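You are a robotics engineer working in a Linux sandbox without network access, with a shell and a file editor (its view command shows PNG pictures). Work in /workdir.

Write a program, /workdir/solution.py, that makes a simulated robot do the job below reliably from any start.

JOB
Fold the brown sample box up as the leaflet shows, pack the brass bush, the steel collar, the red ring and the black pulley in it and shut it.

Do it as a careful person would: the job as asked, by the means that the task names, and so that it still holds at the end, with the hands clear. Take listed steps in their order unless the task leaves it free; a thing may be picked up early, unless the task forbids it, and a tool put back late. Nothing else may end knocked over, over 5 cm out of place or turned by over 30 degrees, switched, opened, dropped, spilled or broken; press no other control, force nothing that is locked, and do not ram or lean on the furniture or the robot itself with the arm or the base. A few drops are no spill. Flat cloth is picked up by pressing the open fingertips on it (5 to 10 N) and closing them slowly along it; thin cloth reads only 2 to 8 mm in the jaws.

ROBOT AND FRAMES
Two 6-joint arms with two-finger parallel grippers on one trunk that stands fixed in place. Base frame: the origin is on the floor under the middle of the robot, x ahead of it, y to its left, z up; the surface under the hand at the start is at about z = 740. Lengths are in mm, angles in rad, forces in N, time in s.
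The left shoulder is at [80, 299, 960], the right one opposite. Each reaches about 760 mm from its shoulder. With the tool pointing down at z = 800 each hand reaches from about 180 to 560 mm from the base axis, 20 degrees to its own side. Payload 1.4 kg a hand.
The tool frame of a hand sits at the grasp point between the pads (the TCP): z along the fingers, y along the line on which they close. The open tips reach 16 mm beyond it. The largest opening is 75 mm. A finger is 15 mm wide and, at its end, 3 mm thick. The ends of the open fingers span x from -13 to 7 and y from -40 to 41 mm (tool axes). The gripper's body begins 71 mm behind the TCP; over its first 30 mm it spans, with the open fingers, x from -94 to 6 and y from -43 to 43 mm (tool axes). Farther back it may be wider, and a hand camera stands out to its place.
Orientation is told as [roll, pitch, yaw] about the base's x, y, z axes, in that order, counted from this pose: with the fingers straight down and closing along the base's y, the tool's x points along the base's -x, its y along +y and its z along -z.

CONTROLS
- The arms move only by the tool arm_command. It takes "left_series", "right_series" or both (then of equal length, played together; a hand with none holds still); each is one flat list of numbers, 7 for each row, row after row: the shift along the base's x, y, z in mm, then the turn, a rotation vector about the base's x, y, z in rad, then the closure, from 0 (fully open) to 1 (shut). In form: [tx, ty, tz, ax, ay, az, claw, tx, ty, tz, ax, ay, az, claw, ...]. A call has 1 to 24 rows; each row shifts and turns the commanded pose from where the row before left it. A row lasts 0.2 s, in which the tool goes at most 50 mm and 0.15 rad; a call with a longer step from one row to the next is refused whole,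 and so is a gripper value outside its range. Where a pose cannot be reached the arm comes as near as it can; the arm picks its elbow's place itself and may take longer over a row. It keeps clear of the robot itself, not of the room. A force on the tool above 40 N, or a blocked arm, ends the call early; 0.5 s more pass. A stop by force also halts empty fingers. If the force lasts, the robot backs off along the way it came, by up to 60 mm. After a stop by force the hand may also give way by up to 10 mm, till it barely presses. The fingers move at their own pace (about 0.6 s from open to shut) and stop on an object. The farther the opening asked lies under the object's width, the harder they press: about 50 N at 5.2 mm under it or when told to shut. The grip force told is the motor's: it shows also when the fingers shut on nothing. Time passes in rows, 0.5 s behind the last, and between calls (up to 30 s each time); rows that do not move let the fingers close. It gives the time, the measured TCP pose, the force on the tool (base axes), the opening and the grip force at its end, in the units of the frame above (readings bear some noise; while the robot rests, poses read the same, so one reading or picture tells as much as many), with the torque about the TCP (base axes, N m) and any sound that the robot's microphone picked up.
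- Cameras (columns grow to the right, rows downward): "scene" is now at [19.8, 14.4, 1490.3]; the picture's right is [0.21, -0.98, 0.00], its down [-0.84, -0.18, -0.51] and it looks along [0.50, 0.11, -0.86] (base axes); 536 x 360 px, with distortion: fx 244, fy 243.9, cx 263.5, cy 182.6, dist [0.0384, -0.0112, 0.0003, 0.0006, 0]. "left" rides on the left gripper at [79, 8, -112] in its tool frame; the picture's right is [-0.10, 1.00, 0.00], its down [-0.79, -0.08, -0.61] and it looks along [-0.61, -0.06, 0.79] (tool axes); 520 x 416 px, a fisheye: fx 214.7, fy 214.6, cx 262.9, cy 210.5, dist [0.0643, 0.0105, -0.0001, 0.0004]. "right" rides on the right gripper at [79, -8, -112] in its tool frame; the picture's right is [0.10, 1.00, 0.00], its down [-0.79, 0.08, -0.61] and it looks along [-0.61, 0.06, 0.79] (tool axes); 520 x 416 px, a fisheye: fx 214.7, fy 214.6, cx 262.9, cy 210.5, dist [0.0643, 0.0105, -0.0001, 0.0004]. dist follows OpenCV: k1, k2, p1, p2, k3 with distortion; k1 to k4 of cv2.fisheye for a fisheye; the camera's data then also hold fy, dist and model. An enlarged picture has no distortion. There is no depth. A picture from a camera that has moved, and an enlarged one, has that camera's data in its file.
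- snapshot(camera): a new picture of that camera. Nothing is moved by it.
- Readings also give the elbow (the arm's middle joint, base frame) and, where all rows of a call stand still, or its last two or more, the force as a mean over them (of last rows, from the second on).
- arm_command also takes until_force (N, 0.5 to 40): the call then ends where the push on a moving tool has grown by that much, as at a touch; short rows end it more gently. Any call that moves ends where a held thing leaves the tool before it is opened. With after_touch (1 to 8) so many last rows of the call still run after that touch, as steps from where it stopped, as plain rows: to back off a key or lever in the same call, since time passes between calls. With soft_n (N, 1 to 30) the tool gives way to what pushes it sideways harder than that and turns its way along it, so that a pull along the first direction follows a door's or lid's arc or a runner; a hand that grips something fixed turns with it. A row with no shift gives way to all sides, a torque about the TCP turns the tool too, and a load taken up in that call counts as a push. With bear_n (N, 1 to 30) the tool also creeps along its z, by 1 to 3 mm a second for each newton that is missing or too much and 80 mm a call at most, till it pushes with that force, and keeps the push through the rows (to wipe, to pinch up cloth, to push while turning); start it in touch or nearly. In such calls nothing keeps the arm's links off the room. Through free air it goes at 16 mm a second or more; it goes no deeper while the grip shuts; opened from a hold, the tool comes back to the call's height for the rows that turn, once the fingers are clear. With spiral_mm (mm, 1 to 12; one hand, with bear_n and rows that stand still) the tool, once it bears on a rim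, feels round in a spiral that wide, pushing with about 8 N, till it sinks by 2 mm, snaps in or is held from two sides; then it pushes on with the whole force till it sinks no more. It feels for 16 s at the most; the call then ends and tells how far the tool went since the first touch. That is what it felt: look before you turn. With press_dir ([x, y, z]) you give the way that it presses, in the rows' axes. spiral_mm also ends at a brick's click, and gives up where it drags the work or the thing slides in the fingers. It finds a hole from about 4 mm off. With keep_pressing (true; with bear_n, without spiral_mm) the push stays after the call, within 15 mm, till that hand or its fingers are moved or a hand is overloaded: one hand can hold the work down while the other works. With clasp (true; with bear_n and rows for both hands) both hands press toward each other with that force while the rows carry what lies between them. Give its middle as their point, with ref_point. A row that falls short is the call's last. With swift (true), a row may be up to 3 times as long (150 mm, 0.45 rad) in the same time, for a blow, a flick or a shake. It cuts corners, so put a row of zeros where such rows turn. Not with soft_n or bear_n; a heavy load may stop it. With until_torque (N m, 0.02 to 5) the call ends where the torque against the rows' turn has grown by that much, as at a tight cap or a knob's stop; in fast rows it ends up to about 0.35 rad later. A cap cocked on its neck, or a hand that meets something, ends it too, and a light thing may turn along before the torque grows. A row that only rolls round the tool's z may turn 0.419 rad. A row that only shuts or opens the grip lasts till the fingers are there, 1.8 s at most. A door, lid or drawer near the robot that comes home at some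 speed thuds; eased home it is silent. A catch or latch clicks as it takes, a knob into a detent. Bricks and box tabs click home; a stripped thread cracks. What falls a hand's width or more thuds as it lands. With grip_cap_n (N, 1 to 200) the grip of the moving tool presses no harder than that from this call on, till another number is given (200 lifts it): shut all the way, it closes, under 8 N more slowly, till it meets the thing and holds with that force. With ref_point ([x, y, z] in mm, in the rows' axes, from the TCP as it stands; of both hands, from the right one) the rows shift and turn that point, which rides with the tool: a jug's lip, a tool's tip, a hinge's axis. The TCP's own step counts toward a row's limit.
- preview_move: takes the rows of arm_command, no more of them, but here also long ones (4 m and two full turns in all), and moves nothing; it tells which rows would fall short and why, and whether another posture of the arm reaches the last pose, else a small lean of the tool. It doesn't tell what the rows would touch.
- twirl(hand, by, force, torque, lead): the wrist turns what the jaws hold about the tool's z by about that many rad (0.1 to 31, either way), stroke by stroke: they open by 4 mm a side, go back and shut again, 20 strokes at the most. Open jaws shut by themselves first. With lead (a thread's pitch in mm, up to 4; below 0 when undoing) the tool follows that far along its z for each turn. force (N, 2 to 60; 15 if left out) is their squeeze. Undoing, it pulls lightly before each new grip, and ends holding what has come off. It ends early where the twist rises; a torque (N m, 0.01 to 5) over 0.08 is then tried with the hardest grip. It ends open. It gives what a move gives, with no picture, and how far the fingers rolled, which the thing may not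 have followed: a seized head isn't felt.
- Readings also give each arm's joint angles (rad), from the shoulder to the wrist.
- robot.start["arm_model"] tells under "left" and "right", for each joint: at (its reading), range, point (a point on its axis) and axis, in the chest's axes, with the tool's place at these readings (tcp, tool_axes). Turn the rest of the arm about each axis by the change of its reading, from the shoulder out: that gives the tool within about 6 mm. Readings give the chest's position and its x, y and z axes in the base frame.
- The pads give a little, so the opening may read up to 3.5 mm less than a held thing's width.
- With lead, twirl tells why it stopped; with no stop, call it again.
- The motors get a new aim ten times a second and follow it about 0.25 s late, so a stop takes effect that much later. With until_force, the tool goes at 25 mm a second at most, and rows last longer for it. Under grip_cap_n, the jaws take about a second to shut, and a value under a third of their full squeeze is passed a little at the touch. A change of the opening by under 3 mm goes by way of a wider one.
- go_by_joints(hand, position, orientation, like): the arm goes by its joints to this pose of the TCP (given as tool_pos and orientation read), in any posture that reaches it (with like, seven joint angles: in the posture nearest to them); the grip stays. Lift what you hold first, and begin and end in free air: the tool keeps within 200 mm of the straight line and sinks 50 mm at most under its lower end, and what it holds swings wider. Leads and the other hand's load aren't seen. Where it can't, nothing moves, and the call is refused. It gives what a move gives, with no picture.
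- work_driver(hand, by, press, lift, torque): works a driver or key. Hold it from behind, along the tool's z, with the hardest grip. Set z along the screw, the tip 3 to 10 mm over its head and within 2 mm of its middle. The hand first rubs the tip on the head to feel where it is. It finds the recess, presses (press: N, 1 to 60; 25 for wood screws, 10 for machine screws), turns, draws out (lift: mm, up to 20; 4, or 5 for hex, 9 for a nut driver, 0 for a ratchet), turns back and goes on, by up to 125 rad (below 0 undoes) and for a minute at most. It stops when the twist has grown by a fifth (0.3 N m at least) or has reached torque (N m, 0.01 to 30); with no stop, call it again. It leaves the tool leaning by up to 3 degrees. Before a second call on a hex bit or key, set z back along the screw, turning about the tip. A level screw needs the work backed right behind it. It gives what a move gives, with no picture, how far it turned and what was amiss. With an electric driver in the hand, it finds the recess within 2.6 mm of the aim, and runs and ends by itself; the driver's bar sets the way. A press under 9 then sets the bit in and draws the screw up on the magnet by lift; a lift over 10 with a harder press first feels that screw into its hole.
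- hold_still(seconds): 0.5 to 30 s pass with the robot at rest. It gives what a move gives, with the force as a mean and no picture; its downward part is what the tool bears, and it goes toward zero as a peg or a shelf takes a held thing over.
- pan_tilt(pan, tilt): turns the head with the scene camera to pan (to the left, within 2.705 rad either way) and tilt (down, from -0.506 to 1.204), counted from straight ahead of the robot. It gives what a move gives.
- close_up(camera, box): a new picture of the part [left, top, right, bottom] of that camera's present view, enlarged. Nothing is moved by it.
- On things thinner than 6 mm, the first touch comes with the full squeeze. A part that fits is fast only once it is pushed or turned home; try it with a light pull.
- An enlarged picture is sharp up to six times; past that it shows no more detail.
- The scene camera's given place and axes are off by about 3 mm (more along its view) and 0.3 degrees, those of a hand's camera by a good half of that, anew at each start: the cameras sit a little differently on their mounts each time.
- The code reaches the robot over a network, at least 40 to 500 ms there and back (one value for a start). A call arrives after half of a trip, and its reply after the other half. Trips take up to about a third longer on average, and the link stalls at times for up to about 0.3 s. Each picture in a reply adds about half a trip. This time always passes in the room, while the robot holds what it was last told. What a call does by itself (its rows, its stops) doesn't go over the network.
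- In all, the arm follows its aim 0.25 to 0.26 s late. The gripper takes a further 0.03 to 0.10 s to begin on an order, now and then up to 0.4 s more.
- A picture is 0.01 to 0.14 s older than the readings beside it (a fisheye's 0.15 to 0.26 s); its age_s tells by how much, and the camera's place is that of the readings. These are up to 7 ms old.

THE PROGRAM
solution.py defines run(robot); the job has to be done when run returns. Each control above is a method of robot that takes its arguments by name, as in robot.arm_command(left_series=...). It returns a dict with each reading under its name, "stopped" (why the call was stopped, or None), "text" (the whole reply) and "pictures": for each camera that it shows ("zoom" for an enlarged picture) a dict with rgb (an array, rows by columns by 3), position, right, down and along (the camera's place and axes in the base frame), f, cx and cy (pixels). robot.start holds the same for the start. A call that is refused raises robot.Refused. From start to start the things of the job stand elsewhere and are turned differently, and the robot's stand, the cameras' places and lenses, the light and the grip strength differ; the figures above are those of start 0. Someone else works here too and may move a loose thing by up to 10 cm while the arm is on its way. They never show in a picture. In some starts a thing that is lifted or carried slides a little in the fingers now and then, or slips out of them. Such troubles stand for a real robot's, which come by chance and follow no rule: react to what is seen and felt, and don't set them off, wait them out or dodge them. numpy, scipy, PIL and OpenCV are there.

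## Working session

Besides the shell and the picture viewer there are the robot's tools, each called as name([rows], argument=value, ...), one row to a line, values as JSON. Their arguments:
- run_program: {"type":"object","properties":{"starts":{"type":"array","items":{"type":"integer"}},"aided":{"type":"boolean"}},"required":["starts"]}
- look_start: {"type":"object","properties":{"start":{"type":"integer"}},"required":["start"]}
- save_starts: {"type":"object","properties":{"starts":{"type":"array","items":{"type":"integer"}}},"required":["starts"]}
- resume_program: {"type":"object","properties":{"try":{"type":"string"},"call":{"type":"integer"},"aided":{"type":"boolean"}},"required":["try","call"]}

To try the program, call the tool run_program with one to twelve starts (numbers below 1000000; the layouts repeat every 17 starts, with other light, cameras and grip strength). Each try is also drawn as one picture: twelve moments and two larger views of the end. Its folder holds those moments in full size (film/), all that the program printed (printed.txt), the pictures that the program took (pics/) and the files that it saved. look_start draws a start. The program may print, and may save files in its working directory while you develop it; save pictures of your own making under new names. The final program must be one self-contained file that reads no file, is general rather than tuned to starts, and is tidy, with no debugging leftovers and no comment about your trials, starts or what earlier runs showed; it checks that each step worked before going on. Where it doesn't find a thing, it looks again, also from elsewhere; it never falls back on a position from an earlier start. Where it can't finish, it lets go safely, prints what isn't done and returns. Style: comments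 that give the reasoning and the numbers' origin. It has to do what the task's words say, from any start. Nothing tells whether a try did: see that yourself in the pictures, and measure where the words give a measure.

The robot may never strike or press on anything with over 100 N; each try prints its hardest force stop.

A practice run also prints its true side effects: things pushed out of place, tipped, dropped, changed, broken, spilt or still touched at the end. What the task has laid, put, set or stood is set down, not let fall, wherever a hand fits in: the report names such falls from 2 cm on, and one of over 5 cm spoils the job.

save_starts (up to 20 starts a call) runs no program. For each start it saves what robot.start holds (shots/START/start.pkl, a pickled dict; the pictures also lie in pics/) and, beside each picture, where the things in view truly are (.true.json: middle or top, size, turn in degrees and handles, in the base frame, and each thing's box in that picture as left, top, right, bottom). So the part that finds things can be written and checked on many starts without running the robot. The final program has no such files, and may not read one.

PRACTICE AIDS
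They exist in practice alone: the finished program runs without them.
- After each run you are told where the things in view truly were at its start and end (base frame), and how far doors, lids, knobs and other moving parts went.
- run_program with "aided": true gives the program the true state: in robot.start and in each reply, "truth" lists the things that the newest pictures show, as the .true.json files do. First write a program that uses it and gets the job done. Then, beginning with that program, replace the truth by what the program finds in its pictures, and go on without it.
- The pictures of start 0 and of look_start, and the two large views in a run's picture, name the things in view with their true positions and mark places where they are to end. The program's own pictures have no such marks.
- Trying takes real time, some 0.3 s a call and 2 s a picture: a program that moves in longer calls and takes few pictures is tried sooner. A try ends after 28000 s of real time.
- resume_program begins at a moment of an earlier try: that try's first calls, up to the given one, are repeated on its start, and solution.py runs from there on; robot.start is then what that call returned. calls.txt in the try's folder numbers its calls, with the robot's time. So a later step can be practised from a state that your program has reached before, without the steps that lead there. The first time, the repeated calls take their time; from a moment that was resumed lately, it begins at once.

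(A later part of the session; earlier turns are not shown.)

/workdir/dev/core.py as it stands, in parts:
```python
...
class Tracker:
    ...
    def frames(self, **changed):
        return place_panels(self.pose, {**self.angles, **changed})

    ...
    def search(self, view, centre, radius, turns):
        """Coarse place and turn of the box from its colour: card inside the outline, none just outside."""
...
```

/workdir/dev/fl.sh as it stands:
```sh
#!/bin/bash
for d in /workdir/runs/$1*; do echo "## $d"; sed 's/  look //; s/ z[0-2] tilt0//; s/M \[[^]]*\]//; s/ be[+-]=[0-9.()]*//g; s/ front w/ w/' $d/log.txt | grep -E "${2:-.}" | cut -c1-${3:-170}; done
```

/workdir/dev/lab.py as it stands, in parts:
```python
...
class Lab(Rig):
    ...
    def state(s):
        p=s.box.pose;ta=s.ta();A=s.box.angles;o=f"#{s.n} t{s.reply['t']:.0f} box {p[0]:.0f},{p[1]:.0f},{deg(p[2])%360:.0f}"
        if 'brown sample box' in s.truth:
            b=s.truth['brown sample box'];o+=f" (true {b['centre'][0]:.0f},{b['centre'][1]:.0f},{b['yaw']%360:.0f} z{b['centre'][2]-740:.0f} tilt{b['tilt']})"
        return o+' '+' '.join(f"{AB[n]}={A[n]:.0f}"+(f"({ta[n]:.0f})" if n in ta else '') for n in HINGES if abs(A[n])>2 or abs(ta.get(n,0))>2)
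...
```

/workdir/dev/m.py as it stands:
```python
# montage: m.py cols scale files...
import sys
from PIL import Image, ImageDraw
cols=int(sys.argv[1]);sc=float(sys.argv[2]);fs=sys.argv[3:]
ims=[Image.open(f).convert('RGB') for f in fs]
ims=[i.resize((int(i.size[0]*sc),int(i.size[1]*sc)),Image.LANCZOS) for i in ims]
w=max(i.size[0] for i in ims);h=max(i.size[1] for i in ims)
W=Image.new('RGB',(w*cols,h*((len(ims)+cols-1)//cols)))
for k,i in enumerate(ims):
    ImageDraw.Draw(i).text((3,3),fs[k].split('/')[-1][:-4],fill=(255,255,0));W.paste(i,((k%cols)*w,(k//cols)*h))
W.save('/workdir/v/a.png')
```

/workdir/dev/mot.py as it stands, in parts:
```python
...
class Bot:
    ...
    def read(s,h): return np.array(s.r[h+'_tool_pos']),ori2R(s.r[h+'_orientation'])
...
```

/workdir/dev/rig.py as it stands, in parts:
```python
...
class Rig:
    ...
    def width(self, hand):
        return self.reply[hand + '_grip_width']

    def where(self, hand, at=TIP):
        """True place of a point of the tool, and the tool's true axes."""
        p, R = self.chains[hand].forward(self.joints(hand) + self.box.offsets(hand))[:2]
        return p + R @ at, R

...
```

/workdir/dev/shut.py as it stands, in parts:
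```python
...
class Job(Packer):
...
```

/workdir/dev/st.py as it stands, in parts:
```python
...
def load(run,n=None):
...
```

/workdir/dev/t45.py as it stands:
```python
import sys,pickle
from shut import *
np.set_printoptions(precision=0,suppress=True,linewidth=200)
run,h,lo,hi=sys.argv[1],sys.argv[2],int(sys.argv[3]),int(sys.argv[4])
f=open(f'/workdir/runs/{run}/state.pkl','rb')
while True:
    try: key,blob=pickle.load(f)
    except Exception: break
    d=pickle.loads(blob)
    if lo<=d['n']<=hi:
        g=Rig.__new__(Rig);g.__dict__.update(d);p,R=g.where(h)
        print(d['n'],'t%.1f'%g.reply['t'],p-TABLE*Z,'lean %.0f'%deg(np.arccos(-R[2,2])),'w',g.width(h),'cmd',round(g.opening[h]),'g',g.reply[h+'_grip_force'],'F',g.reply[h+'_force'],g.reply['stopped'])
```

```bash
cd /workdir; sed -n '/== shut/,$p' runs/085_start113/log.txt | sed 's/  look //; s/ z[0-2] tilt0//; s/M \[[^]]*\]//; s/ f[er][+-]*=[0-9.()]*//g; s/ t[op]=[0-9.()]*//; s/ in=[0-9.()]*//' | cut -c1-210 | head -40; echo; sed -n '/== shut/,$p' runs/085_start110/log.txt | sed 's/  look //; s/ z[0-2] tilt0//; s/M \[[^]]*\]//; s/ f[er][+-]*=[0-9.()]*//g; s/ t[op]=[0-9.()]*//; s/ in=[0-9.()]*//' | cut -c1-210 | head -24
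```

```text
  !! 578 == shut
left 1.00 244 d0 #580 t972 box 385,-10,358 (true 389,-12,358) ba=24(25) fl=77(79) s+=89(89) be+=81(81) w+=81(78) s-=89(89) be-=81(81) w-=81(79)
right 1.00 169 d0 #582 t975 box 384,-11,358 (true 389,-12,358) ba=24(26) fl=77(79) s+=90(89) be+=81(81) w+=80(78) s-=90(89) be-=81(81) w-=81(79)
    585 pinched front w8.7 g55 F [ 0.2 -0.6  1.8]  s-=88.7 s+=88.7
    588 upright lid w0.0 g42 F [-1.1  1.1  0.1]  s-=88.7 w-=78.9 li=9.6 fl=78.8 ba=90.5 w+=78.5 s+=88.7
    589 twisted lid w0.0 g43 F [2.5 1.  1. ]  s-=88.7 w-=78.9 li=23.5 fl=78.7 ba=90.5 w+=78.5 s+=88.7
    590 open lid w74.5 g1 F [ 1.1 -0.1  1.6]  s-=88.8 w-=78.9 li=24.8 fl=78.6 ba=90.5 be-=90.0 s+=88.8
left 0.98 101 d0 #591 t994 box 385,-12,357 (true 389,-12,358) ba=90(90) li=25(25) fl=77(79) s+=90(89) be+=90(81) w+=80(78) s-=90(89) be-=90(90) w-=81(79)
    592 astride lid w54.9 g0 F [-0.4  0.7  1.2]  s-=88.8 w-=80.2 li=28.1 fl=78.6 ba=90.5 be-=90.0 w+=78.5 s+=88.8
    594 stop lid w54.9 g1 F [-0.7  1.3  0.3]  s-=88.8 w-=79.9 li=33.6 fl=78.6 ba=90.5 be-=90.0 w+=78.5 s+=88.8
right 0.99 90 d0 #597 t1003 box 387,-10,358 (true 389,-12,358) ba=90(90) li=34(34) fl=77(79) s+=90(89) be+=90(90) w+=80(78) s-=90(89) be-=90(90) w-=108(80)
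    600 far wing lid w54.9 g0 F [-1.2  0.7  1.4]  s-=88.7 w-=79.9 li=33.6 fl=78.5 ba=90.5 be-=90.0 w+=89.9 be+=90.0 s+=88.7
    601 wings in 53 lid w55.4 g5 F [-6.   5.3  8. ]  s-=88.6 w-=79.8 li=41.8 fl=78.5 ba=90.5 be-=90.1 w+=98.0 be+=90.1 s+=88.7
right 0.93 106 d1 #603 t1014 box 396,-43,5 (true 398,-44,5) ba=91(90) li=42(42) fl=76(78) s+=90(89) be+=90(90) w+=89(82) s-=89(89) be-=90(90) w-=86(78)
    605 pushed [1.1 1.6 0.5] lid w0.0 g36 F [ 2.6 -0.7  1.8]  s-=88.6 w-=77.7 li=41.9 fl=105.9 ba=90.5 be-=90.0 w+=81.6
    606 down [-1.9 11.6  4.4] lid w0.0 g37 F [-0.2  0.2  0.3]  s-=88.4 w-=75.8 li=42.3 fl=79.4 ba=90.6 be-=90.1 w+=82.2
    607 down [ 3.6  3.7 -0.9] lid w0.0 g37 F [ 0.8 -2.6 -1.6]  s-=88.4 w-=75.5 li=42.3 fl=99.0 ba=90.5 be-=90.1 w+=82.1 s+=88.7
    608 down [3.5 5.9 0.9] lid w0.0 g37 F [ 1.6 -2.2 -1.3]  s-=88.3 w-=75.1 li=42.4 fl=105.5 ba=90.6 be-=90.1 w+=82.4
right 0.77 96 d133 #610 t1028 box 396,-43,5 (true 432,-107,18) ba=91(91) li=79(42) fl=92(80) s+=90(89) be+=90(90) w+=89(82) s-=89(88) be-=90(90) w-=86(75)
scene 0.77 0 d133 #611 t1028 box 396,-43,5 (true 432,-107,18) ba=91(91) li=79(42) fl=92(80) s+=90(89) be+=90(90) w+=89(82) s-=89(88) be-=90(90) w-=86(75)
right 0.77 93 d133 #612 t1028 box 396,-43,5 (true 432,-107,18) ba=91(91) li=79(42) fl=92(80) s+=90(89) be+=90(90) w+=89(82) s-=89(88) be-=90(90) w-=86(74)
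  !! 612 TROUBLE the box is not recognised @ shut:223 tuck_flap:118 look:68
scene 1.00 199 d0 #621 t1048 box 467,-95,2 (true 470,-96,2) ba=91(47) li=85(22) fl=92(79) s+=90(89) be+=90(86) w+=89(79) s-=89(89) be-=90(85) w-=86(75)
left 0.60 105 d133 #622 t1048 box 467,-95,2 (true 470,-96,2) ba=91(47) li=85(22) fl=92(79) s+=90(89) be+=90(86) w+=89(79) s-=89(89) be-=90(85) w-=86(75)
right 0.76 180 d133 #623 t1048 box 467,-95,2 (true 470,-96,2) ba=91(47) li=85(22) fl=92(79) s+=90(89) be+=90(86) w+=89(79) s-=89(89) be-=90(85) w-=86(75)
  !! 623 == shut
right 0.78 175 d133 #625 t1055 box 467,-95,2 (true 470,-96,2) ba=91(47) li=85(22) fl=92(79) s+=90(89) be+=90(86) w+=89(79) s-=89(89) be-=90(85) w-=86(75)
scene 1.00 206 d0 #626 t1055 box 468,-96,2 (true 470,-96,2) ba=90(47) li=87(22) fl=92(79) s+=90(89) be+=90(86) w+=89(79) s-=89(89) be-=90(85) w-=86(75)
right 0.78 175 d133 #627 t1055 box 468,-96,2 (true 470,-96,2) ba=90(47) li=87(22) fl=92(79) s+=90(89) be+=90(86) w+=89(79) s-=89(89) be-=90(85) w-=86(75)
  !! 627 TROUBLE the box is not recognised @ shut:222 regain_lid:135 look:68
scene 1.00 210 d0 #633 t1067 box 468,-96,2 (true 470,-96,2) ba=89(47) li=88(22) fl=93(79) s+=90(89) be+=90(86) w+=89(79) s-=88(89) be-=90(85) w-=86(75)
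left 0.57 95 d133 #634 t1067 box 468,-96,2 (true 470,-96,2) ba=89(47) li=88(22) fl=93(79) s+=90(89) be+=90(86) w+=89(79) s-=88(89) be-=90(85) w-=86(75)
right 0.76 172 d133 #635 t1067 box 468,-96,2 (true 470,-96,2) ba=89(47) li=88(22) fl=93(79) s+=90(89) be+=90(86) w+=89(79) s-=88(89) be-=90(85) w-=86(75)
  !! 635 == shut
right 0.79 169 d133 #637 t1074 box 468,-96,2 (true 470,-96,2) ba=89(47) li=88(22) fl=93(79) s+=90(89) be+=90(86) w+=89(79) s-=88(89) be-=90(85) w-=86(75)
scene 0.81 218 d133 #638 t1074 box 468,-96,2 (true 470,-96,2) ba=89(47) li=88(22) fl=93(79) s+=90(89) be+=90(86) w+=89(79) s-=88(89) be-=90(85) w-=86(75)
right 0.78 167 d133 #639 t1074 box 468,-96,2 (true 470,-96,2) ba=89(47) li=88(22) fl=93(79) s+=90(89) be+=90(86) w+=89(79) s-=88(89) be-=90(85) w-=86(75)
  !! 639 TROUBLE the box is not recognised @ shut:222 regain_lid:135 look:68
  File "/workdir/dev/shut.py", line 255, in do
    step()

  !! 579 == shut
right 1.00 259 d0 #581 t1066 box 387,11,180 (true 387,3,178) ba=24(26) fl=78(79) s+=89(89) be+=82(81) w+=81(79) s-=90(89) be-=83(81) w-=82(80)
left 1.00 173 d0 #583 t1070 box 387,10,180 (true 387,3,178) ba=24(27) fl=79(79) s+=89(89) be+=83(81) w+=81(79) s-=90(89) be-=83(81) w-=81(80)
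    586 pinched front w8.6 g59 F [ 0.  -0.1 -0.2]  s-=88.7 s+=88.7
    589 upright lid w0.0 g40 F [ 1.  -0.5  0.2]  li=9.0 w+=79.1 fl=79.4 ba=89.4 s-=88.6 s+=88.6 w-=79.7
    590 twisted lid w0.0 g41 F [ 0.7 -2.   0.2]  li=23.4 w+=79.1 fl=79.4 ba=90.6 s-=88.6 s+=88.6 w-=79.7
    591 open lid w74.9 g0 F [ 2.5 -0.1 -0.5]  li=24.3 w+=79.1 fl=79.2 ba=90.5 s-=88.7 be+=90.0 s+=88.7
right 0.97 105 d0 #592 t1090 box 388,12,180 (true 387,3,178) ba=90(90) li=24(24) fl=79(79) s+=89(89) be+=90(90) w+=81(79) s-=90(89) be-=90(81) w-=81(80)
    593 astride lid w55.4 g0 F [-0.6 -2.1  1.8]  li=27.5 w+=83.0 fl=79.2 ba=90.5 s-=88.7 be+=90.0 s+=88.7 w-=79.7
    595 stop lid w55.1 g1 F [-1.3 -1.3  1.1]  li=33.2 w+=82.7 fl=79.2 ba=90.5 s-=88.7 be+=90.0 s+=88.7 w-=79.7
left 0.99 94 d0 #598 t1100 box 387,9,179 (true 387,3,178) ba=90(90) li=35(34) fl=78(79) s+=89(89) be+=90(90) w+=108(83) s-=90(89) be-=90(90) w-=81(80)
    601 far wing lid w55.1 g0 F [-1.2 -1.4  0.5]  li=33.6 w+=82.7 fl=79.2 ba=90.5 s-=88.7 be+=90.0 s+=88.7 be-=90.0 w-=94.6
    602 wings in 59 lid w55.1 g0 F [-2.5 -3.   1. ]  li=58.9 w+=86.5 fl=79.2 ba=90.5 s-=88.7 be+=90.0 s+=88.7 be-=90.0 w-=86.9
left 0.95 171 d0 #604 t1112 box 386,13,179 (true 387,3,178) ba=90(90) li=59(58) fl=78(79) s+=90(89) be+=90(90) w+=89(86) s-=90(89) be-=90(90) w-=89(86)
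    606 pushed [0.9 3.2 1.8] lid w0.0 g45 F [1.  1.1 0.3]  li=58.0 w+=86.4 fl=94.9 ba=90.5 be+=90.0 s+=88.6 w-=86.5
    607 down [1.3 4.5 1.1] lid w0.0 g45 F [-0.2  1.2 -0.6]  li=67.4 w+=86.8 fl=102.7 ba=90.5 s-=88.6 be+=89.9 s+=88.6 w-=86.8
    608 down [1.8 4.1 1.1] lid w0.0 g45 F [ 0.1  2.  -0.1]  li=73.1 w+=87.0 fl=100.3 ba=90.5 s-=88.6 be+=89.9 s+=88.6 w-=87.0
    609 down [1.9 4.5 0.2] lid w0.0 g46 F [ 0.3  0.7 -0.7]  li=79.2 w+=87.2 fl=96.8 ba=90.5 s-=88.6 be+=90.0 s+=88.6 w-=87.2
left 1.00 164 d0 #611 t1124 box 384,12,179 (true 387,3,178) ba=91(90) li=80(79) fl=92(97) s+=91(89) be+=90(90) w+=89(87) s-=90(89) be-=90(90) w-=89(87)
    613 pressed 91 lid w74.9 g0 F [0.9 0.  9.8]  li=92.2 w+=87.8 fl=88.2 ba=90.5 s-=89.5 be+=90.0 s+=89.5 w-=87.8
left 1.00 206 d0 #615 t1132 box 383,12,179 (true 387,3,178) ba=91(90) li=86(92) fl=89(88) s+=92(90) be+=90(90) w+=89(88) s-=90(90) be-=90(90) w-=89(88)
END #616 t1137 box 383,12,179 (true 387,3,178) ba=91(90) li=86(92) fl=89(88) s+=92(90) be+=90(90) w+=89(88) s-=90(90) be-=90(90) w-=89(88)
```

```bash
cd /workdir; grep -E ' (astride|stop|far wing|wings in.*) lid' runs/08[0-5]*/log.txt | sed -E 's/runs.//; s/.log.txt:/ /; s/M \[[^]]*\]//; s/ (s[+-]|be[+-]|fl|ba)=[0-9.]*//g' | cut -c1-150; cat > dev/t46.py <<'E'
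import sys,pickle
from shut import *
np.set_printoptions(precision=0,suppress=True,linewidth=200)
for run in sys.argv[1:]:
  L=open(f'/workdir/runs/{run}/log.txt').read();lo=int(re.search(r'(\d+) open lid',L)[1])
  f=open(f'/workdir/runs/{run}/state.pkl','rb');print(run)
  while True:
    try: key,blob=pickle.load(f)
    except Exception: break
    d=pickle.loads(blob)
    if d['n'] in (lo+1,lo+2,lo+4,lo+10,lo+11):
        g=Rig.__new__(Rig);g.__dict__.update(d);j=Job(g);j.__dict__.update(d['job']);j.rig=g;j.box=g.box;h=j.rear
        lid=g.ta()['lid'];R,t=g.box.frames(back=90,lid=lid)['lid'];s=int(j.near+'1')
        T=[((g.where(h,np.array([0,k*g.width(h)/2,16]))[0]-t)@R-[0,125,0])*[s,1,1] for k in(-1,1)];T.sort(key=lambda a:a[0])
        print(' ',d['n'],'lid',lid,'wing',g.ta()['wing'+j.near],'inner',T[0],'outer',T[1])
E
cd dev; python3 t46.py 085_start113 085_start110 085_start108 085_start109 083_start102 083_start107
```

```text
083_start102     561 astride lid w55.1 g1 F [-0.7 -1.1  1. ]  w+=88.0 li=28.9
083_start102     563 stop lid w55.4 g1 F [-0.6 -2.   0.6]  w+=86.7 li=35.2
083_start102     569 far wing lid w55.1 g0 F [-1.2 -2.5  0.8]  w+=86.2 li=35.2 w-=91.2
083_start102     570 wings in 60 lid w55.1 g1 F [-2.2 -2.1  0.2]  w+=86.7 li=62.3 w-=86.7
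083_start103     587 astride lid w55.0 g1 F [-0.7 -1.2  2.8]  li=27.9 w+=92.8
083_start103     589 stop lid w54.9 g0 F [-0.6 -1.8  1.2]  li=33.3 w+=90.6
083_start103     595 far wing lid w55.0 g1 F [-1.8 -3.1  1.2]  li=33.3 w+=89.9 w-=89.8
083_start103     596 wings in 62 lid w55.0 g0 F [-0.7 -0.5  0.7]  li=61.1 w+=88.7 w-=86.7
083_start104     589 astride lid w55.4 g1 F [-1.8 -2.7  0.9]  li=25.8 w+=85.9
083_start104     591 stop lid w55.4 g0 F [-0.6 -0.4  0.7]  li=32.5 w+=84.9
083_start104     597 far wing lid w55.4 g1 F [-0.5 -1.9  0. ]  w-=87.8 li=32.4 w+=84.3
083_start104     598 wings in 61 lid w55.2 g0 F [-2.  -3.2  1.1]  w-=86.6 li=59.7 w+=86.6
083_start106     590 astride lid w54.8 g1 F [-1.2 -1.4  0.2]  w+=94.2 li=26.8
083_start106     592 stop lid w54.8 g1 F [-1.8 -1.2  0.7]  w+=91.7 li=33.3
083_start106     598 far wing lid w54.8 g1 F [-0.9 -2.3  0.7]  w+=90.7 li=33.2 w-=92.1
083_start106     599 wings in 61 lid w54.8 g0 F [-1.2 -2.3  1.1]  w+=90.1 li=59.6 w-=87.6
083_start107     661 astride lid w55.0 g0 F [-0.4  0.9  2.5]  w-=84.9 li=26.3
083_start107     663 stop lid w55.0 g0 F [-0.4  2.1  0.6]  w-=84.3 li=32.9
083_start107     669 far wing lid w55.0 g1 F [-1.1  2.2  1.1]  w-=84.2 li=32.8 w+=92.3
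083_start107     670 wings in 59 lid w55.0 g0 F [-2.5  2.5  1.3]  w-=86.6 li=57.4 w+=89.0
085_start108     606 astride lid w54.9 g1 F [-1.9 -1.   1.3]  w+=85.8 li=28.5
085_start108     608 stop lid w54.9 g0 F [-1.9 -2.3  1.4]  w+=85.2 li=34.5
085_start108     614 far wing lid w54.9 g0 F [-2.3 -1.6  1.5]  w+=84.8 li=34.5 w-=92.2
085_start108     615 wings in 61 lid w54.9 g0 F [-1.7 -2.7  1.8]  w+=86.6 li=61.3 w-=86.8
085_start109     604 astride lid w54.7 g1 F [-1.6 -0.1  1.8]  w+=92.0 li=29.0
085_start109     606 stop lid w54.7 g1 F [ 0.  -1.8  1.9]  w+=89.0 li=35.3
085_start109     612 far wing lid w54.7 g2 F [-1.8 -2.2  2.6]  w+=88.1 li=35.3 w-=94.2
085_start109     613 wings in 61 lid w54.7 g0 F [-3.9 -2.5  0.8]  w+=87.4 li=60.0 w-=87.9
085_start110     593 astride lid w55.4 g0 F [-0.6 -2.1  1.8]  li=27.5 w+=83.0 w-=79.7
085_start110     595 stop lid w55.1 g1 F [-1.3 -1.3  1.1]  li=33.2 w+=82.7 w-=79.7
085_start110     601 far wing lid w55.1 g0 F [-1.2 -1.4  0.5]  li=33.6 w+=82.7 w-=94.6
085_start110     602 wings in 59 lid w55.1 g0 F [-2.5 -3.   1. ]  li=58.9 w+=86.5 w-=86.9
085_start113     592 astride lid w54.9 g0 F [-0.4  0.7  1.2]  w-=80.2 li=28.1 w+=78.5
085_start113     594 stop lid w54.9 g1 F [-0.7  1.3  0.3]  w-=79.9 li=33.6 w+=78.5
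085_start113     600 far wing lid w54.9 g0 F [-1.2  0.7  1.4]  w-=79.9 li=33.6 w+=89.9
085_start113     601 wings in 53 lid w55.4 g5 F [-6.   5.3  8. ]  w-=79.8 li=41.8 w+=98.0
085_start113Traceback (most recent call last):
  File "/workdir/dev/t46.py", line 13, in <module>
    lid=g.ta()['lid'];R,t=g.box.frames(back=90,lid=lid)['lid'];s=int(j.near+'1')
        ^^^^
AttributeError: 'Rig' object has no attribute 'ta'
```

```bash
cd /workdir/dev; sed -i "s/lid=g.ta()\['lid'\]/lid=g.truth['brown sample box lid']['now'];wing=g.truth['brown sample box '+('right' if j.near=='+' else 'left')+' lid wing']['now']/; s/g.ta()\['wing'+j.near\]/wing/" t46.py; python3 t46.py 085_start113 085_start110 085_start108 085_start109 083_start102 083_start106 083_start107; cd ..; python3 dev/m.py 3 1 runs/085_start113/ov591.png runs/085_start113/ov597.png runs/085_start113/ov603.png runs/085_start110/ov592.png runs/085_start110/ov598.png runs/085_start110/ov604.png
```

```text
085_start113
  591 lid 24.8 wing 78.9 inner [ 31. 105.  -2.] outer [101. 100.  23.]
  592 lid 28.1 wing 80.2 inner [ 38. 104.  -2.] outer [ 89. 102.  19.]
  594 lid 33.6 wing 79.9 inner [ 39. 104.  -0.] outer [ 90. 104.  20.]
  600 lid 33.6 wing 79.9 inner [ 40. 105.   1.] outer [ 91. 105.  22.]
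  601 lid 41.8 wing 79.8 inner [ 31. 125.  23.] outer [ 82. 121.  45.]
085_start110
  592 lid 24.3 wing 79.1 inner [ 32. 105.  -2.] outer [102. 100.  23.]
  593 lid 27.5 wing 83.0 inner [ 39. 104.  -3.] outer [ 90. 101.  18.]
  595 lid 33.2 wing 82.7 inner [ 39. 103.  -2.] outer [ 90. 101.  18.]
  601 lid 33.6 wing 82.7 inner [ 38. 104.   0.] outer [ 89. 103.  21.]
  602 lid 58.9 wing 86.5 inner [ 38. 105.  -1.] outer [ 88. 106.  20.]
085_start108
  605 lid 24.2 wing 73.2 inner [ 28. 104.  -3.] outer [98. 98. 23.]
  606 lid 28.5 wing 85.8 inner [ 38. 101.  -3.] outer [89. 99. 17.]
  608 lid 34.5 wing 85.2 inner [38. 99. -3.] outer [89. 99. 18.]
  614 lid 34.5 wing 84.8 inner [ 40. 101.   0.] outer [ 91. 100.  21.]
  615 lid 61.3 wing 86.6 inner [ 40. 101.  -1.] outer [ 91. 103.  19.]
085_start109
  603 lid 24.3 wing 73.3 inner [ 25. 104.  -2.] outer [96. 99. 23.]
  604 lid 29.0 wing 92.0 inner [ 35. 102.  -2.] outer [86. 99. 18.]
  606 lid 35.3 wing 89.0 inner [ 36. 100.  -1.] outer [ 87. 100.  19.]
  612 lid 35.3 wing 88.1 inner [ 37. 102.   1.] outer [ 88. 102.  21.]
  613 lid 60.0 wing 87.4 inner [ 37. 102.   0.] outer [ 88. 104.  20.]
083_start102
  560 lid 25.8 wing 78.8 inner [ 28. 101.  -7.] outer [98. 96. 19.]
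  561 lid 28.9 wing 88.0 inner [ 39. 100.  -7.] outer [90. 97. 14.]
  563 lid 35.2 wing 86.7 inner [39. 99. -6.] outer [90. 99. 15.]
  569 lid 35.2 wing 86.2 inner [ 41. 101.  -3.] outer [ 92. 100.  18.]
  570 lid 62.3 wing 86.7 inner [ 40. 100.  -4.] outer [ 91. 102.  16.]
083_start106
  589 lid 24.2 wing 78.7 inner [ 29. 103.  -1.] outer [99. 98. 24.]
  590 lid 26.8 wing 94.2 inner [ 37. 102.  -1.] outer [87. 99. 20.]
  592 lid 33.3 wing 91.7 inner [ 37. 101.   0.] outer [ 88. 100.  21.]
  598 lid 33.2 wing 90.7 inner [ 38. 102.   2.] outer [ 89. 101.  22.]
  599 lid 59.6 wing 90.1 inner [ 39. 103.   2.] outer [ 90. 104.  22.]
083_start107
  660 lid 22.8 wing 77.8 inner [ 30. 104.  -1.] outer [100.  98.  23.]
  661 lid 26.3 wing 84.9 inner [ 37. 102.  -1.] outer [88. 99. 19.]
  663 lid 32.9 wing 84.3 inner [ 37. 102.   0.] outer [ 88. 100.  20.]
  669 lid 32.8 wing 84.2 inner [ 37. 103.   2.] outer [ 88. 101.  22.]
  670 lid 57.4 wing 86.6 inner [ 37. 105.   2.] outer [ 88. 105.  23.]
```

View /workdir/v/a.png

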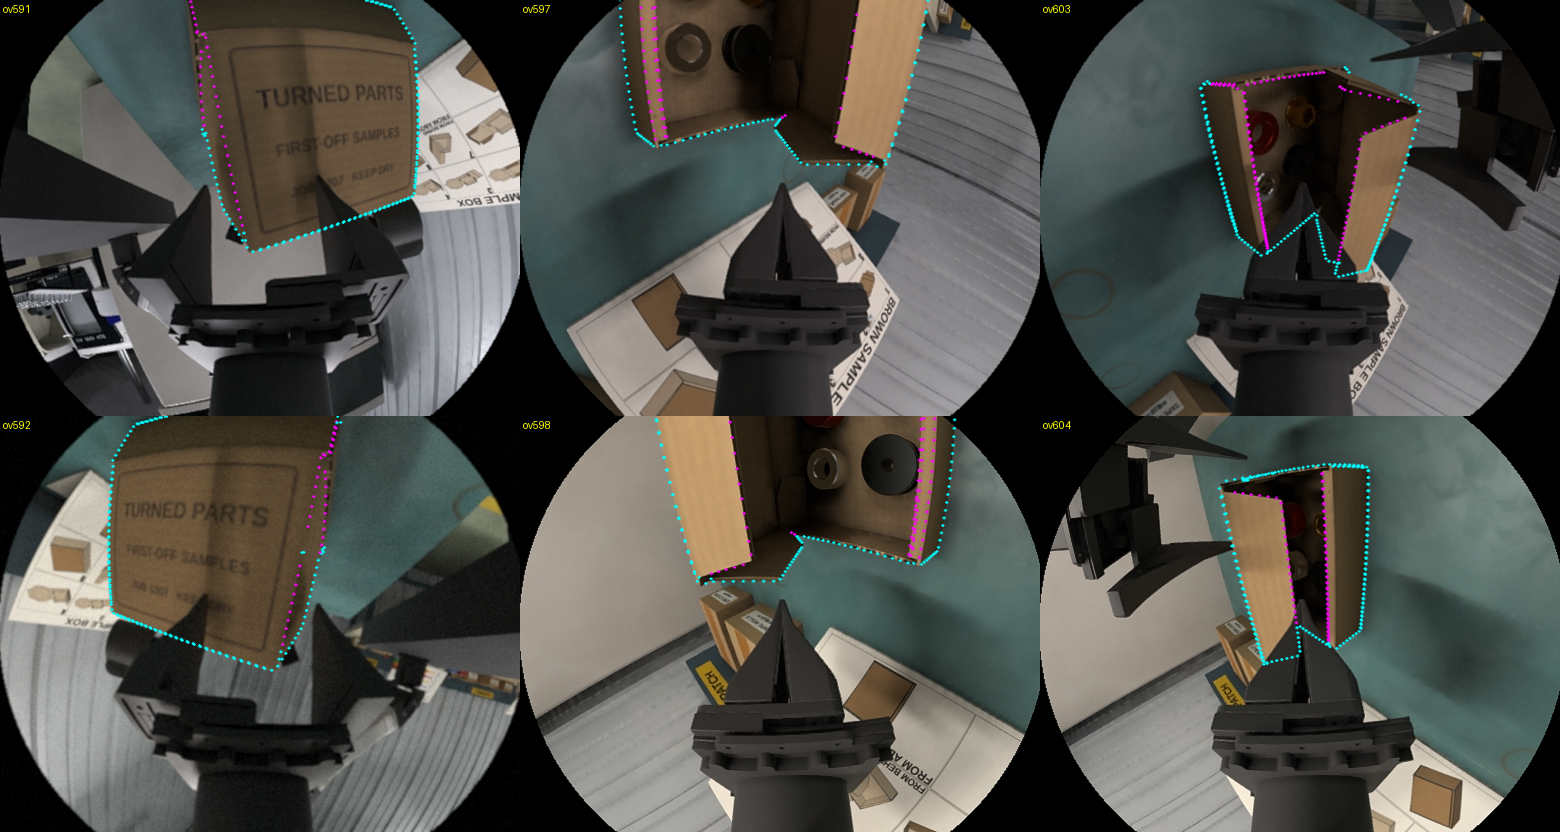

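```bash
cd /workdir; for s in 108 109 111 112; do grep -B6 -A2 -E '!! [0-9]+ (the |TROUBLE the left hand does)' runs/085_start$s/log.txt | grep -vE '^  !! [0-9]+ (brass|steel|red|black)' | sed 's/  look //; s/ z[0-2] tilt0//; s/M \[[^]]*\]//' | cut -c1-150 | head -16; echo; done; grep -h ' ground ' runs/08[35]*/log.txt | awk '{print $3}' | sort -n | tr '\n' ' '
```

```text
left 0.99 113 d0 #494 t814 box 389,8,182 (true 385,14,184) fr=88(90) to=76(80) in=102(99) ba=31(25) fl=80(79) s+=91(89) fe+=90(90) be+=84(81) w+=74(73
    498 set 0.7 brass bush w26.6 g53 F [-0.7 -0.4  5.7]  
    502 part brass bush left [351.7  43.6   3. ] err [ 4.7 -4.4] true z (13.0, 0)
    505 part black pulley left [592.2 353.5   0. ] err [10.2 -6.5] true z (9.0, 0)
  !! 505 the left hand does not reach [592. 353. 767.]
scene 0.99 236 d0 #508 t837 box 389,8,182 (true 385,14,184) fr=88(90) to=75(80) in=102(99) ba=29(25) fl=81(79) s+=90(89) fe+=90(90) be+=85(81) w+=75(7

    6 part red ring scene [ 277.1 -449.9    0. ] err [-0.9  3.1] true z (9.0, 0)
    11 part steel collar right [ 308.8 -366.2   -0. ] err [-6.2 -0.2] true z (8.0, 0)
    14 ground -1.1 steel collar w63.8 g0 F [-0.7 -0.4  6.5]  
    17 gripped steel collar w0.0 g39 F [-0.2  1.  -0.1]  
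  !! 17 the steel collar is not between the fingers
scene 0.96 250 d0 #19 t32 box 398,-5,162 (true 399,-6,162) 
--
    37 part black pulley left [371.  420.4   0. ] err [-11.    7.4] true z (9.0, 0)
    41 part brass bush left [632.6 214.4  -0. ] err [-2.4  6.4] true z (10.0, 0)
    44 ground -0.6 brass bush w65.4 g0 F [-2.7 -1.   6.1]  
    47 gripped brass bush w0.0 g41 F [ 0.1 -0.4 -0.1]  
  !! 47 the brass bush is not between the fingers
scene 0.96 250 d0 #49 t82 box 398,-5,162 (true 399,-6,162) 

right 0.99 184 d0 #4 t7 box 449,132,178 (true 445,135,178) 
    4 part steel collar right [ 607.1 -280.6   -0. ] err [ 2.1 -3.6] true z (8.0, 0)
    7 part red ring right None err None true z (9.0, 0)
  !! 7 the red ring is not where it was
scene 0.97 251 d0 #10 t16 box 449,132,178 (true 445,135,178) 
--
left 0.99 99 d0 #564 t957 box 387,6,181 (true 384,13,183) fr=88(90) to=74(81) in=103(98) ba=31(25) fl=82(80) s+=89(89) fe+=90(90) be+=85(81) w+=80(78)
    568 set 5.2 brass bush w27.0 g58 F [-1.1  0.6  6.9]  
    572 part brass bush left [418.  37.   3.] err [  5. -11.] true z (13.0, 0)
    576 part steel collar right None err None true z (8.0, 0)
  !! 576 the steel collar is not where it was
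scene 0.99 233 d0 #579 t978 box 387,6,181 (true 384,13,183) fr=88(90) to=74(81) in=103(98) ba=30(25) fl=82(80) s+=89(89) fe+=90(90) be+=85(81) w+=80(7

    7 part steel collar right [ 338.  -212.4   -0. ] err [-10.   -2.4] true z (8.0, 0)
    10 ground -1.8 steel collar w63.9 g0 F [0.6 0.5 4.1]  
    13 gripped steel collar w38.8 g59 F [-0.8 -0.2  0.3]  
    17 set -4.5 steel collar w38.8 g59 F [0.5 1.4 1.6]  
    21 part steel collar right None err None true z (8.0, 0)
  !! 21 the steel collar is not where it was put
scene 0.96 191 d0 #24 t37 box 320,170,160 (true 325,171,160) 

-6.0 -4.9 -4.0 -3.6 -3.3 -3.2 -3.2 -3.1 -2.9 -2.7 -2.5 -2.5 -2.5 -2.1 -2.0 -1.8 -1.8 -1.7 -1.7 -1.6 -1.4 -1.4 -1.4 -1.4 -1.3 -1.3 -1.2 -1.1 -1.1 -1.1 -1.1 -1.1 -1.0 -0.9 -0.8 -0.8 -0.7 -0.7 -0.6 -0.6 -0.5 -0.4 -0.3 -0.1 0.0 0.0 0.1 0.1 0.2 0.2 0.2 0.3 0.4 0.5 0.5 0.5 0.5 0.6 0.7 0.7 0.7 0.8 1.0 1.0 1.0 1.1 1.2 1.3 1.3 1.3 1.3 1.4 1.4 1.5 1.5 1.5 1.5 1.6 1.7 1.7 2.0 2.0 2.1 2.2 2.2 2.5 2.6 2.8 3.1 3.3 3.3 3.4 3.6 4.0 4.1 4.3 4.4 4.7 5.3 5.5 6.0 7.1 7.1 8.6 8.8 11.5 14.6 14.8 57.9 
```

```bash
cd /workdir; grep -E ' part (steel|brass)' runs/085_start109/log.txt | head -12 | cut -c1-120; grep -E 'ground (57|14|11|8)\.' runs/08[35]*/log.txt | cut -c1-120; grep -E '!! [0-9]+ .*(left|right|scene) [01]\.[0-9]+$' runs/08[35]*/log.txt | grep -E 'brass|red' | awk '{print $NF}' | sort -n | awk '$1>0.55 && $1<0.9' | uniq -c | tr '\n' ' '; grep -h -B1 -E ' part (brass|red).* 3\. *\]' runs/08[35]*/log.txt | grep '!!' | awk '{print $NF}' | sort -n | head -8 | tr '\n' ' '
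```

```text
    2 part brass bush scene [634.4 211.5  -0. ] err [-0.6  3.5] true z (10.0, 0)
    2 part steel collar scene [ 316.9 -362.2   -0. ] err [1.9 3.8] true z (8.0, 0)
    11 part steel collar right [ 308.8 -366.2   -0. ] err [-6.2 -0.2] true z (8.0, 0)
    19 part steel collar scene [ 262.6 -363.7   -0. ] err [-0.4  1.3] true z (8.0, 0)
    41 part brass bush left [632.6 214.4  -0. ] err [-2.4  6.4] true z (10.0, 0)
    49 part brass bush scene [504.  233.1  -0. ] err [-3.   1.1] true z (10.0, 0)
    53 part brass bush left [501.9 236.1  -0. ] err [-5.1  4.1] true z (10.0, 0)
    69 part brass bush left [267.1 373.2  -0. ] err [-7.9  7.2] true z (10.0, 0)
    504 part brass bush left [262.1 372.1  -0. ] err [-12.9   6.1] true z (10.0, 0)
    521 part brass bush left [346.1  42.6   3. ] err [-6.9 -0.4] true z (13.0, 0)
    544 part steel collar right [ 257.5 -363.5   -0. ] err [-5.5  1.5] true z (8.0, 0)
    562 part steel collar right [345.7 -25.7   3. ] err [-5.3  3.3] true z (11.0, 0)
runs/083_start100/log.txt:    59 ground 8.6 brass bush w65.5 g0 F [-0.6  0.   9.2] M [-0.4  0.3 -1.1] 
runs/083_start100/log.txt:    74 ground 8.8 brass bush w65.7 g0 F [-3.9 -1.3  7. ] M [1.4 0.  0.8] 
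runs/083_start101/log.txt:    15 ground 57.9 black pulley w72.1 g0 F [0.3 0.3 0. ] M [0.3 0.4 0.2] 
runs/085_start111/log.txt:    17 ground 14.6 black pulley w71.8 g0 F [-3.5  0.7  8.2] M [-1.2  2.1 -0.1] 
runs/085_start117/log.txt:    24 ground 14.8 black pulley w71.9 g0 F [-3.1 -1.7  7.2] M [2.  0.9 1.3] 
runs/085_start117/log.txt:    37 ground 11.5 black pulley w71.9 g0 F [-0.9  0.4 11.4] M [-3.4 -0.4 -0.3] 
      1 0.60       4 0.65       2 0.70       9 0.75      16 0.80       2 0.82      12 0.85       1 0.87       9 0.89 0.90 0.95 0.95 0.95 1.00 1.00 1.00 1.00 
```

```bash
cd /workdir/dev; sed -i "s/,g.reply\['stopped'\])/,g.reply['stopped'],[(n[:5],g.truth[n]['centre'],n in g.fresh) for n in PARTS if len(sys.argv)>5 and sys.argv[5] in n])/" t45.py; python3 t45.py 085_start109 right 10 19 steel; python3 t45.py 085_start109 left 40 49 brass; python3 t45.py 085_start111 right 5 10 red;  python3 t45.py 085_start111 left 13 20 black; python3 t45.py 085_start117 left 26 32 black; python3 t45.py 085_start117 left 63 66 brass
```

```text
10 t18.8 [ 320. -361.   51.] lean 10 w 63.8 cmd 64 g 0.0 F [-0.3, 0.4, 0.5] None [('steel', [315.0, -366.0, 748.0], True)]
11 t18.8 [ 320. -362.   52.] lean 10 w 63.8 cmd 64 g 0.0 F [-0.3, 0.4, 0.5] None [('steel', [315.0, -366.0, 748.0], True)]
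12 t21.3 [ 310. -366.   28.] lean 10 w 63.8 cmd 64 g 0.0 F [-0.1, 0.5, 0.1] None [('steel', [263.0, -365.0, 748.0], True)]
13 t22.9 [ 308. -367.   11.] lean 10 w 63.8 cmd 64 g 0.1 F [-0.9, 0.6, 1.3] None [('steel', [263.0, -365.0, 748.0], True)]
14 t24.6 [ 305. -367.   -1.] lean 9 w 63.8 cmd 64 g 0.1 F [-0.7, -0.4, 6.5] None [('steel', [263.0, -365.0, 748.0], True)]
15 t26.0 [ 308. -368.   -0.] lean 10 w 63.8 cmd 64 g 0.0 F [-1.6, 0.4, 1.5] None [('steel', [263.0, -365.0, 748.0], True)]
16 t27.4 [ 309. -367.   -1.] lean 10 w 63.8 cmd 64 g 0.1 F [-1.3, -0.9, 1.8] None [('steel', [263.0, -365.0, 748.0], True)]
17 t28.9 [ 312. -368.   -1.] lean 10 w 0.0 cmd 0 g 39.0 F [-0.2, 1.0, -0.1] None [('steel', [263.0, -365.0, 748.0], True)]
18 t32.5 [ 342. -300.  182.] lean 40 w 74.9 cmd 75 g 0.1 F [0.1, -1.3, 0.5] None [('steel', [263.0, -365.0, 748.0], True)]
19 t32.5 [ 342. -300.  182.] lean 40 w 74.9 cmd 75 g 0.1 F [0.1, -1.3, 0.5] None [('steel', [263.0, -365.0, 748.0], True)]
40 t66.5 [638. 208.  53.] lean 40 w 65.7 cmd 66 g 0.1 F [-1.5, 0.2, -0.3] None [('brass', [635.0, 208.0, 750.0], True)]
41 t66.5 [638. 208.  53.] lean 40 w 65.7 cmd 66 g 0.1 F [-1.5, 0.2, -0.3] None [('brass', [635.0, 208.0, 750.0], True)]
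42 t69.0 [637. 214.  31.] lean 40 w 65.7 cmd 66 g 0.2 F [0.7, -0.2, 0.6] None [('brass', [635.0, 208.0, 750.0], True)]
43 t70.6 [634. 214.  13.] lean 40 w 65.7 cmd 66 g 0.1 F [0.3, 0.1, 1.6] None [('brass', [635.0, 208.0, 750.0], True)]
44 t73.5 [628. 216.   1.] lean 39 w 65.4 cmd 66 g 0.1 F [-2.7, -1.0, 6.1] None [('brass', [635.0, 208.0, 750.0], True)]
45 t75.3 [640. 215.  15.] lean 41 w 65.7 cmd 66 g 0.0 F [-1.4, 0.4, 0.3] None [('brass', [635.0, 208.0, 750.0], True)]
46 t76.7 [640. 214.   5.] lean 40 w 65.7 cmd 66 g 0.1 F [-0.1, 0.3, 0.0] None [('brass', [635.0, 208.0, 750.0], True)]
47 t78.5 [643. 213.   6.] lean 40 w 0.0 cmd 0 g 40.6 F [0.1, -0.4, -0.1] None [('brass', [507.0, 232.0, 750.0], True)]
48 t82.5 [341. 298. 179.] lean 39 w 74.5 cmd 75 g 0.1 F [0.5, -0.2, 0.3] None [('brass', [507.0, 232.0, 750.0], True)]
49 t82.5 [341. 298. 179.] lean 39 w 74.5 cmd 75 g 0.1 F [0.5, -0.2, 0.3] None [('brass', [507.0, 232.0, 750.0], True)]
5 t7.1 [ 339. -297.  178.] lean 39 w 74.9 cmd 75 g 0.1 F [0.1, -0.3, 0.6] None [('red r', [363.0, -305.0, 749.0], True)]
6 t11.9 [ 367. -304.   50.] lean 10 w 69.9 cmd 70 g 0.0 F [-1.6, 1.1, 0.1] None [('red r', [426.0, -358.0, 749.0], True)]
7 t11.9 [ 368. -306.   50.] lean 10 w 69.9 cmd 70 g 0.0 F [-1.6, 1.1, 0.1] None [('red r', [426.0, -358.0, 749.0], True)]
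8 t13.4 [ 366. -306.   77.] lean 10 w 69.9 cmd 70 g 0.1 F [-0.8, -0.1, -0.6] None [('red r', [426.0, -358.0, 749.0], True)]
9 t16.1 [ 339. -301.  178.] lean 39 w 74.9 cmd 75 g 0.1 F [0.1, -0.1, 0.9] None [('red r', [426.0, -358.0, 749.0], True)]
10 t16.1 [ 339. -301.  178.] lean 39 w 74.9 cmd 75 g 0.1 F [0.1, -0.1, 0.9] None [('red r', [426.0, -358.0, 749.0], True)]
13 t21.3 [572. 346.  55.] lean 20 w 71.8 cmd 72 g 0.0 F [0.9, -0.5, 0.3] None [('black', [575.0, 349.0, 749.0], True)]
14 t21.3 [573. 344.  52.] lean 20 w 71.8 cmd 72 g 0.0 F [0.9, -0.5, 0.3] None [('black', [575.0, 349.0, 749.0], True)]
15 t23.0 [584. 345.  25.] lean 20 w 71.8 cmd 72 g 0.0 F [-1.6, -0.4, 0.2] None [('black', [575.0, 349.0, 749.0], True)]
16 t24.0 [588. 346.  16.] lean 20 w 71.8 cmd 72 g 0.0 F [1.9, 0.7, 1.2] None [('black', [575.0, 349.0, 749.0], True)]
17 t26.0 [587. 346.  15.] lean 21 w 71.8 cmd 72 g 0.0 F [-3.5, 0.7, 8.2] None [('black', [575.0, 349.0, 749.0], True)]
18 t27.4 [583. 349.  17.] lean 21 w 71.8 cmd 72 g 0.0 F [0.9, -1.6, 1.0] None [('black', [575.0, 349.0, 749.0], True)]
19 t28.4 [579. 353.  16.] lean 20 w 71.8 cmd 72 g 0.0 F [-0.3, -0.7, -0.6] None [('black', [575.0, 349.0, 749.0], True)]
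20 t29.9 [576. 354.  16.] lean 20 w 46.4 cmd 0 g 57.8 F [-1.0, -0.9, -0.2] None [('black', [571.0, 348.0, 749.0], True)]
26 t41.3 [589. 483.  18.] lean 19 w 72.0 cmd 72 g 0.0 F [-5.3, -1.6, 0.8] None [('black', [592.0, 480.0, 749.0], True)]
27 t43.0 [588. 483.  17.] lean 19 w 46.4 cmd 0 g 59.8 F [0.5, 0.5, -0.2] None [('black', [591.0, 477.0, 749.0], True)]
28 t46.2 [383. 421.  47.] lean 20 w 0.0 cmd 0 g 46.5 F [0.2, 0.5, -0.2] stopped in row 12 (left hand): the held thing left the tool; the commanded pose is now the measured one [('black', [420.0, 386.0, 749.0], True)]
29 t47.0 [383. 421.  47.] lean 20 w 0.0 cmd 0 g 45.8 F [1.2, 0.4, 1.1] None [('black', [420.0, 386.0, 749.0], True)]
30 t49.8 [341. 299. 178.] lean 40 w 75.0 cmd 75 g 0.0 F [-0.3, 0.5, -0.2] None [('black', [420.0, 386.0, 749.0], True)]
31 t49.8 [341. 299. 178.] lean 40 w 75.0 cmd 75 g 0.0 F [-0.3, 0.5, -0.2] None [('black', [420.0, 386.0, 749.0], True)]
32 t49.8 [340. 299. 179.] lean 40 w 75.0 cmd 75 g 0.0 F [-0.3, 0.5, -0.2] None [('black', [420.0, 386.0, 749.0], True)]
63 t97.6 [382. 421.  68.] lean 10 w 58.6 cmd 59 g 0.0 F [0.6, 0.0, -0.4] None [('brass', [681.0, 447.0, 750.0], True)]
64 t97.6 [382. 421.  68.] lean 10 w 58.6 cmd 59 g 0.0 F [0.6, 0.0, -0.4] None [('brass', [681.0, 447.0, 750.0], True)]
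65 t101.3 [689. 452.  55.] lean 40 w 65.6 cmd 66 g 0.1 F [0.6, -0.2, 0.7] None [('brass', [723.0, 479.0, 750.0], True)]
66 t101.3 [689. 452.  55.] lean 40 w 65.6 cmd 66 g 0.1 F [0.6, -0.2, 0.7] None [('brass', [723.0, 479.0, 750.0], True)]
```

```bash
cd /workdir; cat > solution.py <<'E'
def run(robot):
    print(robot.start['text'][:600])
E
```

```text
(no output)
```

resume_program(try="085_start117", call=14)

```text
start 117: the program ran to its end; ended at 25 s after 0 calls; force stops 0; side effects: none; picture: runs/087_start117/film.png
truly, at the start (base frame, mm): brown sample box middle [485.0, 173.0, 741.0], turned -175.0 degrees; brass bush middle [681.0, 447.0, 750.0], turned -39.0 degrees; brown sample box inside top [485.0, 171.0, 743.0], turned -175.0 degrees; steel collar middle [643.0, -302.0, 748.0], turned -54.0 degrees; red ring middle [458.0, -229.0, 749.0], turned -38.0 degrees; black pulley middle [592.0, 480.0, 749.0], turned 89.0 degrees; brown sample box right lid wing middle [399.0, -35.0, 741.0], turned to 0.0 degrees (shut 90.0, open 0.0); brown sample box right back ear middle [379.0, 62.0, 741.0], turned to 0.0 degrees (shut 90.0, open 0.0); brown sample box right front ear middle [361.0, 264.0, 741.0], turned to -0.0 degrees (shut 90.0, open 0.0); brown sample box right side middle [370.0, 162.0, 741.0], turned to 0.0 degrees (shut 90.0, open 0.0); brown sample box lid middle [503.0, -23.0, 741.0], turned to 0.0 degrees (shut 90.0, open 0.0); brown sample box front wall middle [476.0, 273.0, 741.0], turned to -0.0 degrees (shut 90.0, open 0.0); brown sample box wall top middle [473.0, 300.0, 741.0], turned to -0.0 degrees (shut 90.0, open 0.0); brown sample box inner wall middle [471.0, 327.0, 741.0], turned to 0.0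 degrees (shut 90.0, open 0.0); brown sample box lid flap middle [511.0, -113.0, 741.0], turned to 0.0 degrees (shut 90.0, open 0.0); brown sample box back wall middle [494.0, 72.0, 741.0], turned to -0.0 degrees (shut 90.0, open 0.0)
truly, at the end (base frame, mm): brown sample box middle [485.0, 173.0, 741.0], turned -175.0 degrees; brass bush middle [681.0, 447.0, 750.0], turned -39.0 degrees; brown sample box inside top [485.0, 171.0, 743.0], turned -175.0 degrees; steel collar middle [643.0, -302.0, 748.0], turned -54.0 degrees; red ring middle [381.0, -339.0, 749.0], turned -66.0 degrees; black pulley middle [592.0, 480.0, 749.0], turned 89.0 degrees; brown sample box right front ear middle [361.0, 264.0, 741.0], turned to -0.0 degrees (shut 90.0, open 0.0); brown sample box right side middle [370.0, 162.0, 741.0], turned to 0.0 degrees (shut 90.0, open 0.0); brown sample box wall top middle [473.0, 300.0, 741.0], turned to -0.0 degrees (shut 90.0, open 0.0); brown sample box inner wall middle [471.0, 327.0, 741.0], turned to 0.0 degrees (shut 90.0, open 0.0); brown sample box front wall middle [476.0, 273.0, 741.0], turned to -0.0 degrees (shut 90.0, open 0.0); brown sample box right back ear middle [379.0, 62.0, 741.0], turned to 0.0 degrees (shut 90.0, open 0.0); brown sample box lid flap middle [511.0, -113.0, 741.0], turned to 0.0 degrees (shut 90.0, open 0.0); brown sample box left front ear middle [591.0, 285.0, 741.0], turned to -0.0 degrees (shut 90.0, open 0.0); brown sample box right lid wing middle [399.0, -35.0, 741.0], turned to 0.0 degrees (shut 90.0, open 0.0); brown sample box back wall middle [494.0, 72.0, 741.0], turned to -0.0 degrees (shut 90.0, open 0.0)
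truly, parts that move: brown sample box right lid wing turns from 90 (shut) to 0 (open) degrees: 0 at the start, 0 to 0 on the way, 0 at the end; brown sample box right back ear turns from 90 (shut) to 0 (open) degrees: 0 at the start, 0 to 0 on the way, 0 at the end; brown sample box right front ear turns from 90 (shut) to 0 (open) degrees: -0 at the start, -0 to -0 on the way, -0 at the end; brown sample box right side turns from 90 (shut) to 0 (open) degrees: 0 at the start, 0 to 0 on the way, 0 at the end; brown sample box lid turns from 90 (shut) to 0 (open) degrees: 0 at the start, 0 to 0 on the way, 0 at the end; brown sample box front wall turns from 90 (shut) to 0 (open) degrees: -0 at the start, -0 to -0 on the way, -0 at the end; brown sample box wall top turns from 90 (shut) to 0 (open) degrees: -0 at the start, -0 to -0 on the way, -0 at the end; brown sample box inner wall turns from 90 (shut) to 0 (open) degrees: 0 at the start, 0 to 0 on the way, 0 at the end
t: 25.3
left_tool_pos: [329.0, 298.1, 924.9]
left_orientation: [0.028, -0.656, -0.044]
left_force: [-0.5, 0.3, 0.3]
left_mean force: [-0.05, 0.23, 0.09]
left_moment: [0.0, -0.01, -0.01]
left_grip_width: 75.0
left_grip_force: 0.0
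left_joint angles: [0.017, -0.422, 0.0, 2.468, 0.438, 1.583, -0.021]
left_elbow: [-28.0, 302.0, 1201.2]
right_tool_pos: [333.4, -298.3, 934.7]
right_orientation: [-0.033, -0.712, 0.068]
right_force: [0.8, -0.3, 0.5]
right_mean force: [0.52, -0.22, 0.48]
right_moment: [0.03, 0.01, 0.0]
right_grip_width: 74.7
right_grip_force: 0.1
right_joint angles: [0.009, -0.461, 0.0,
```

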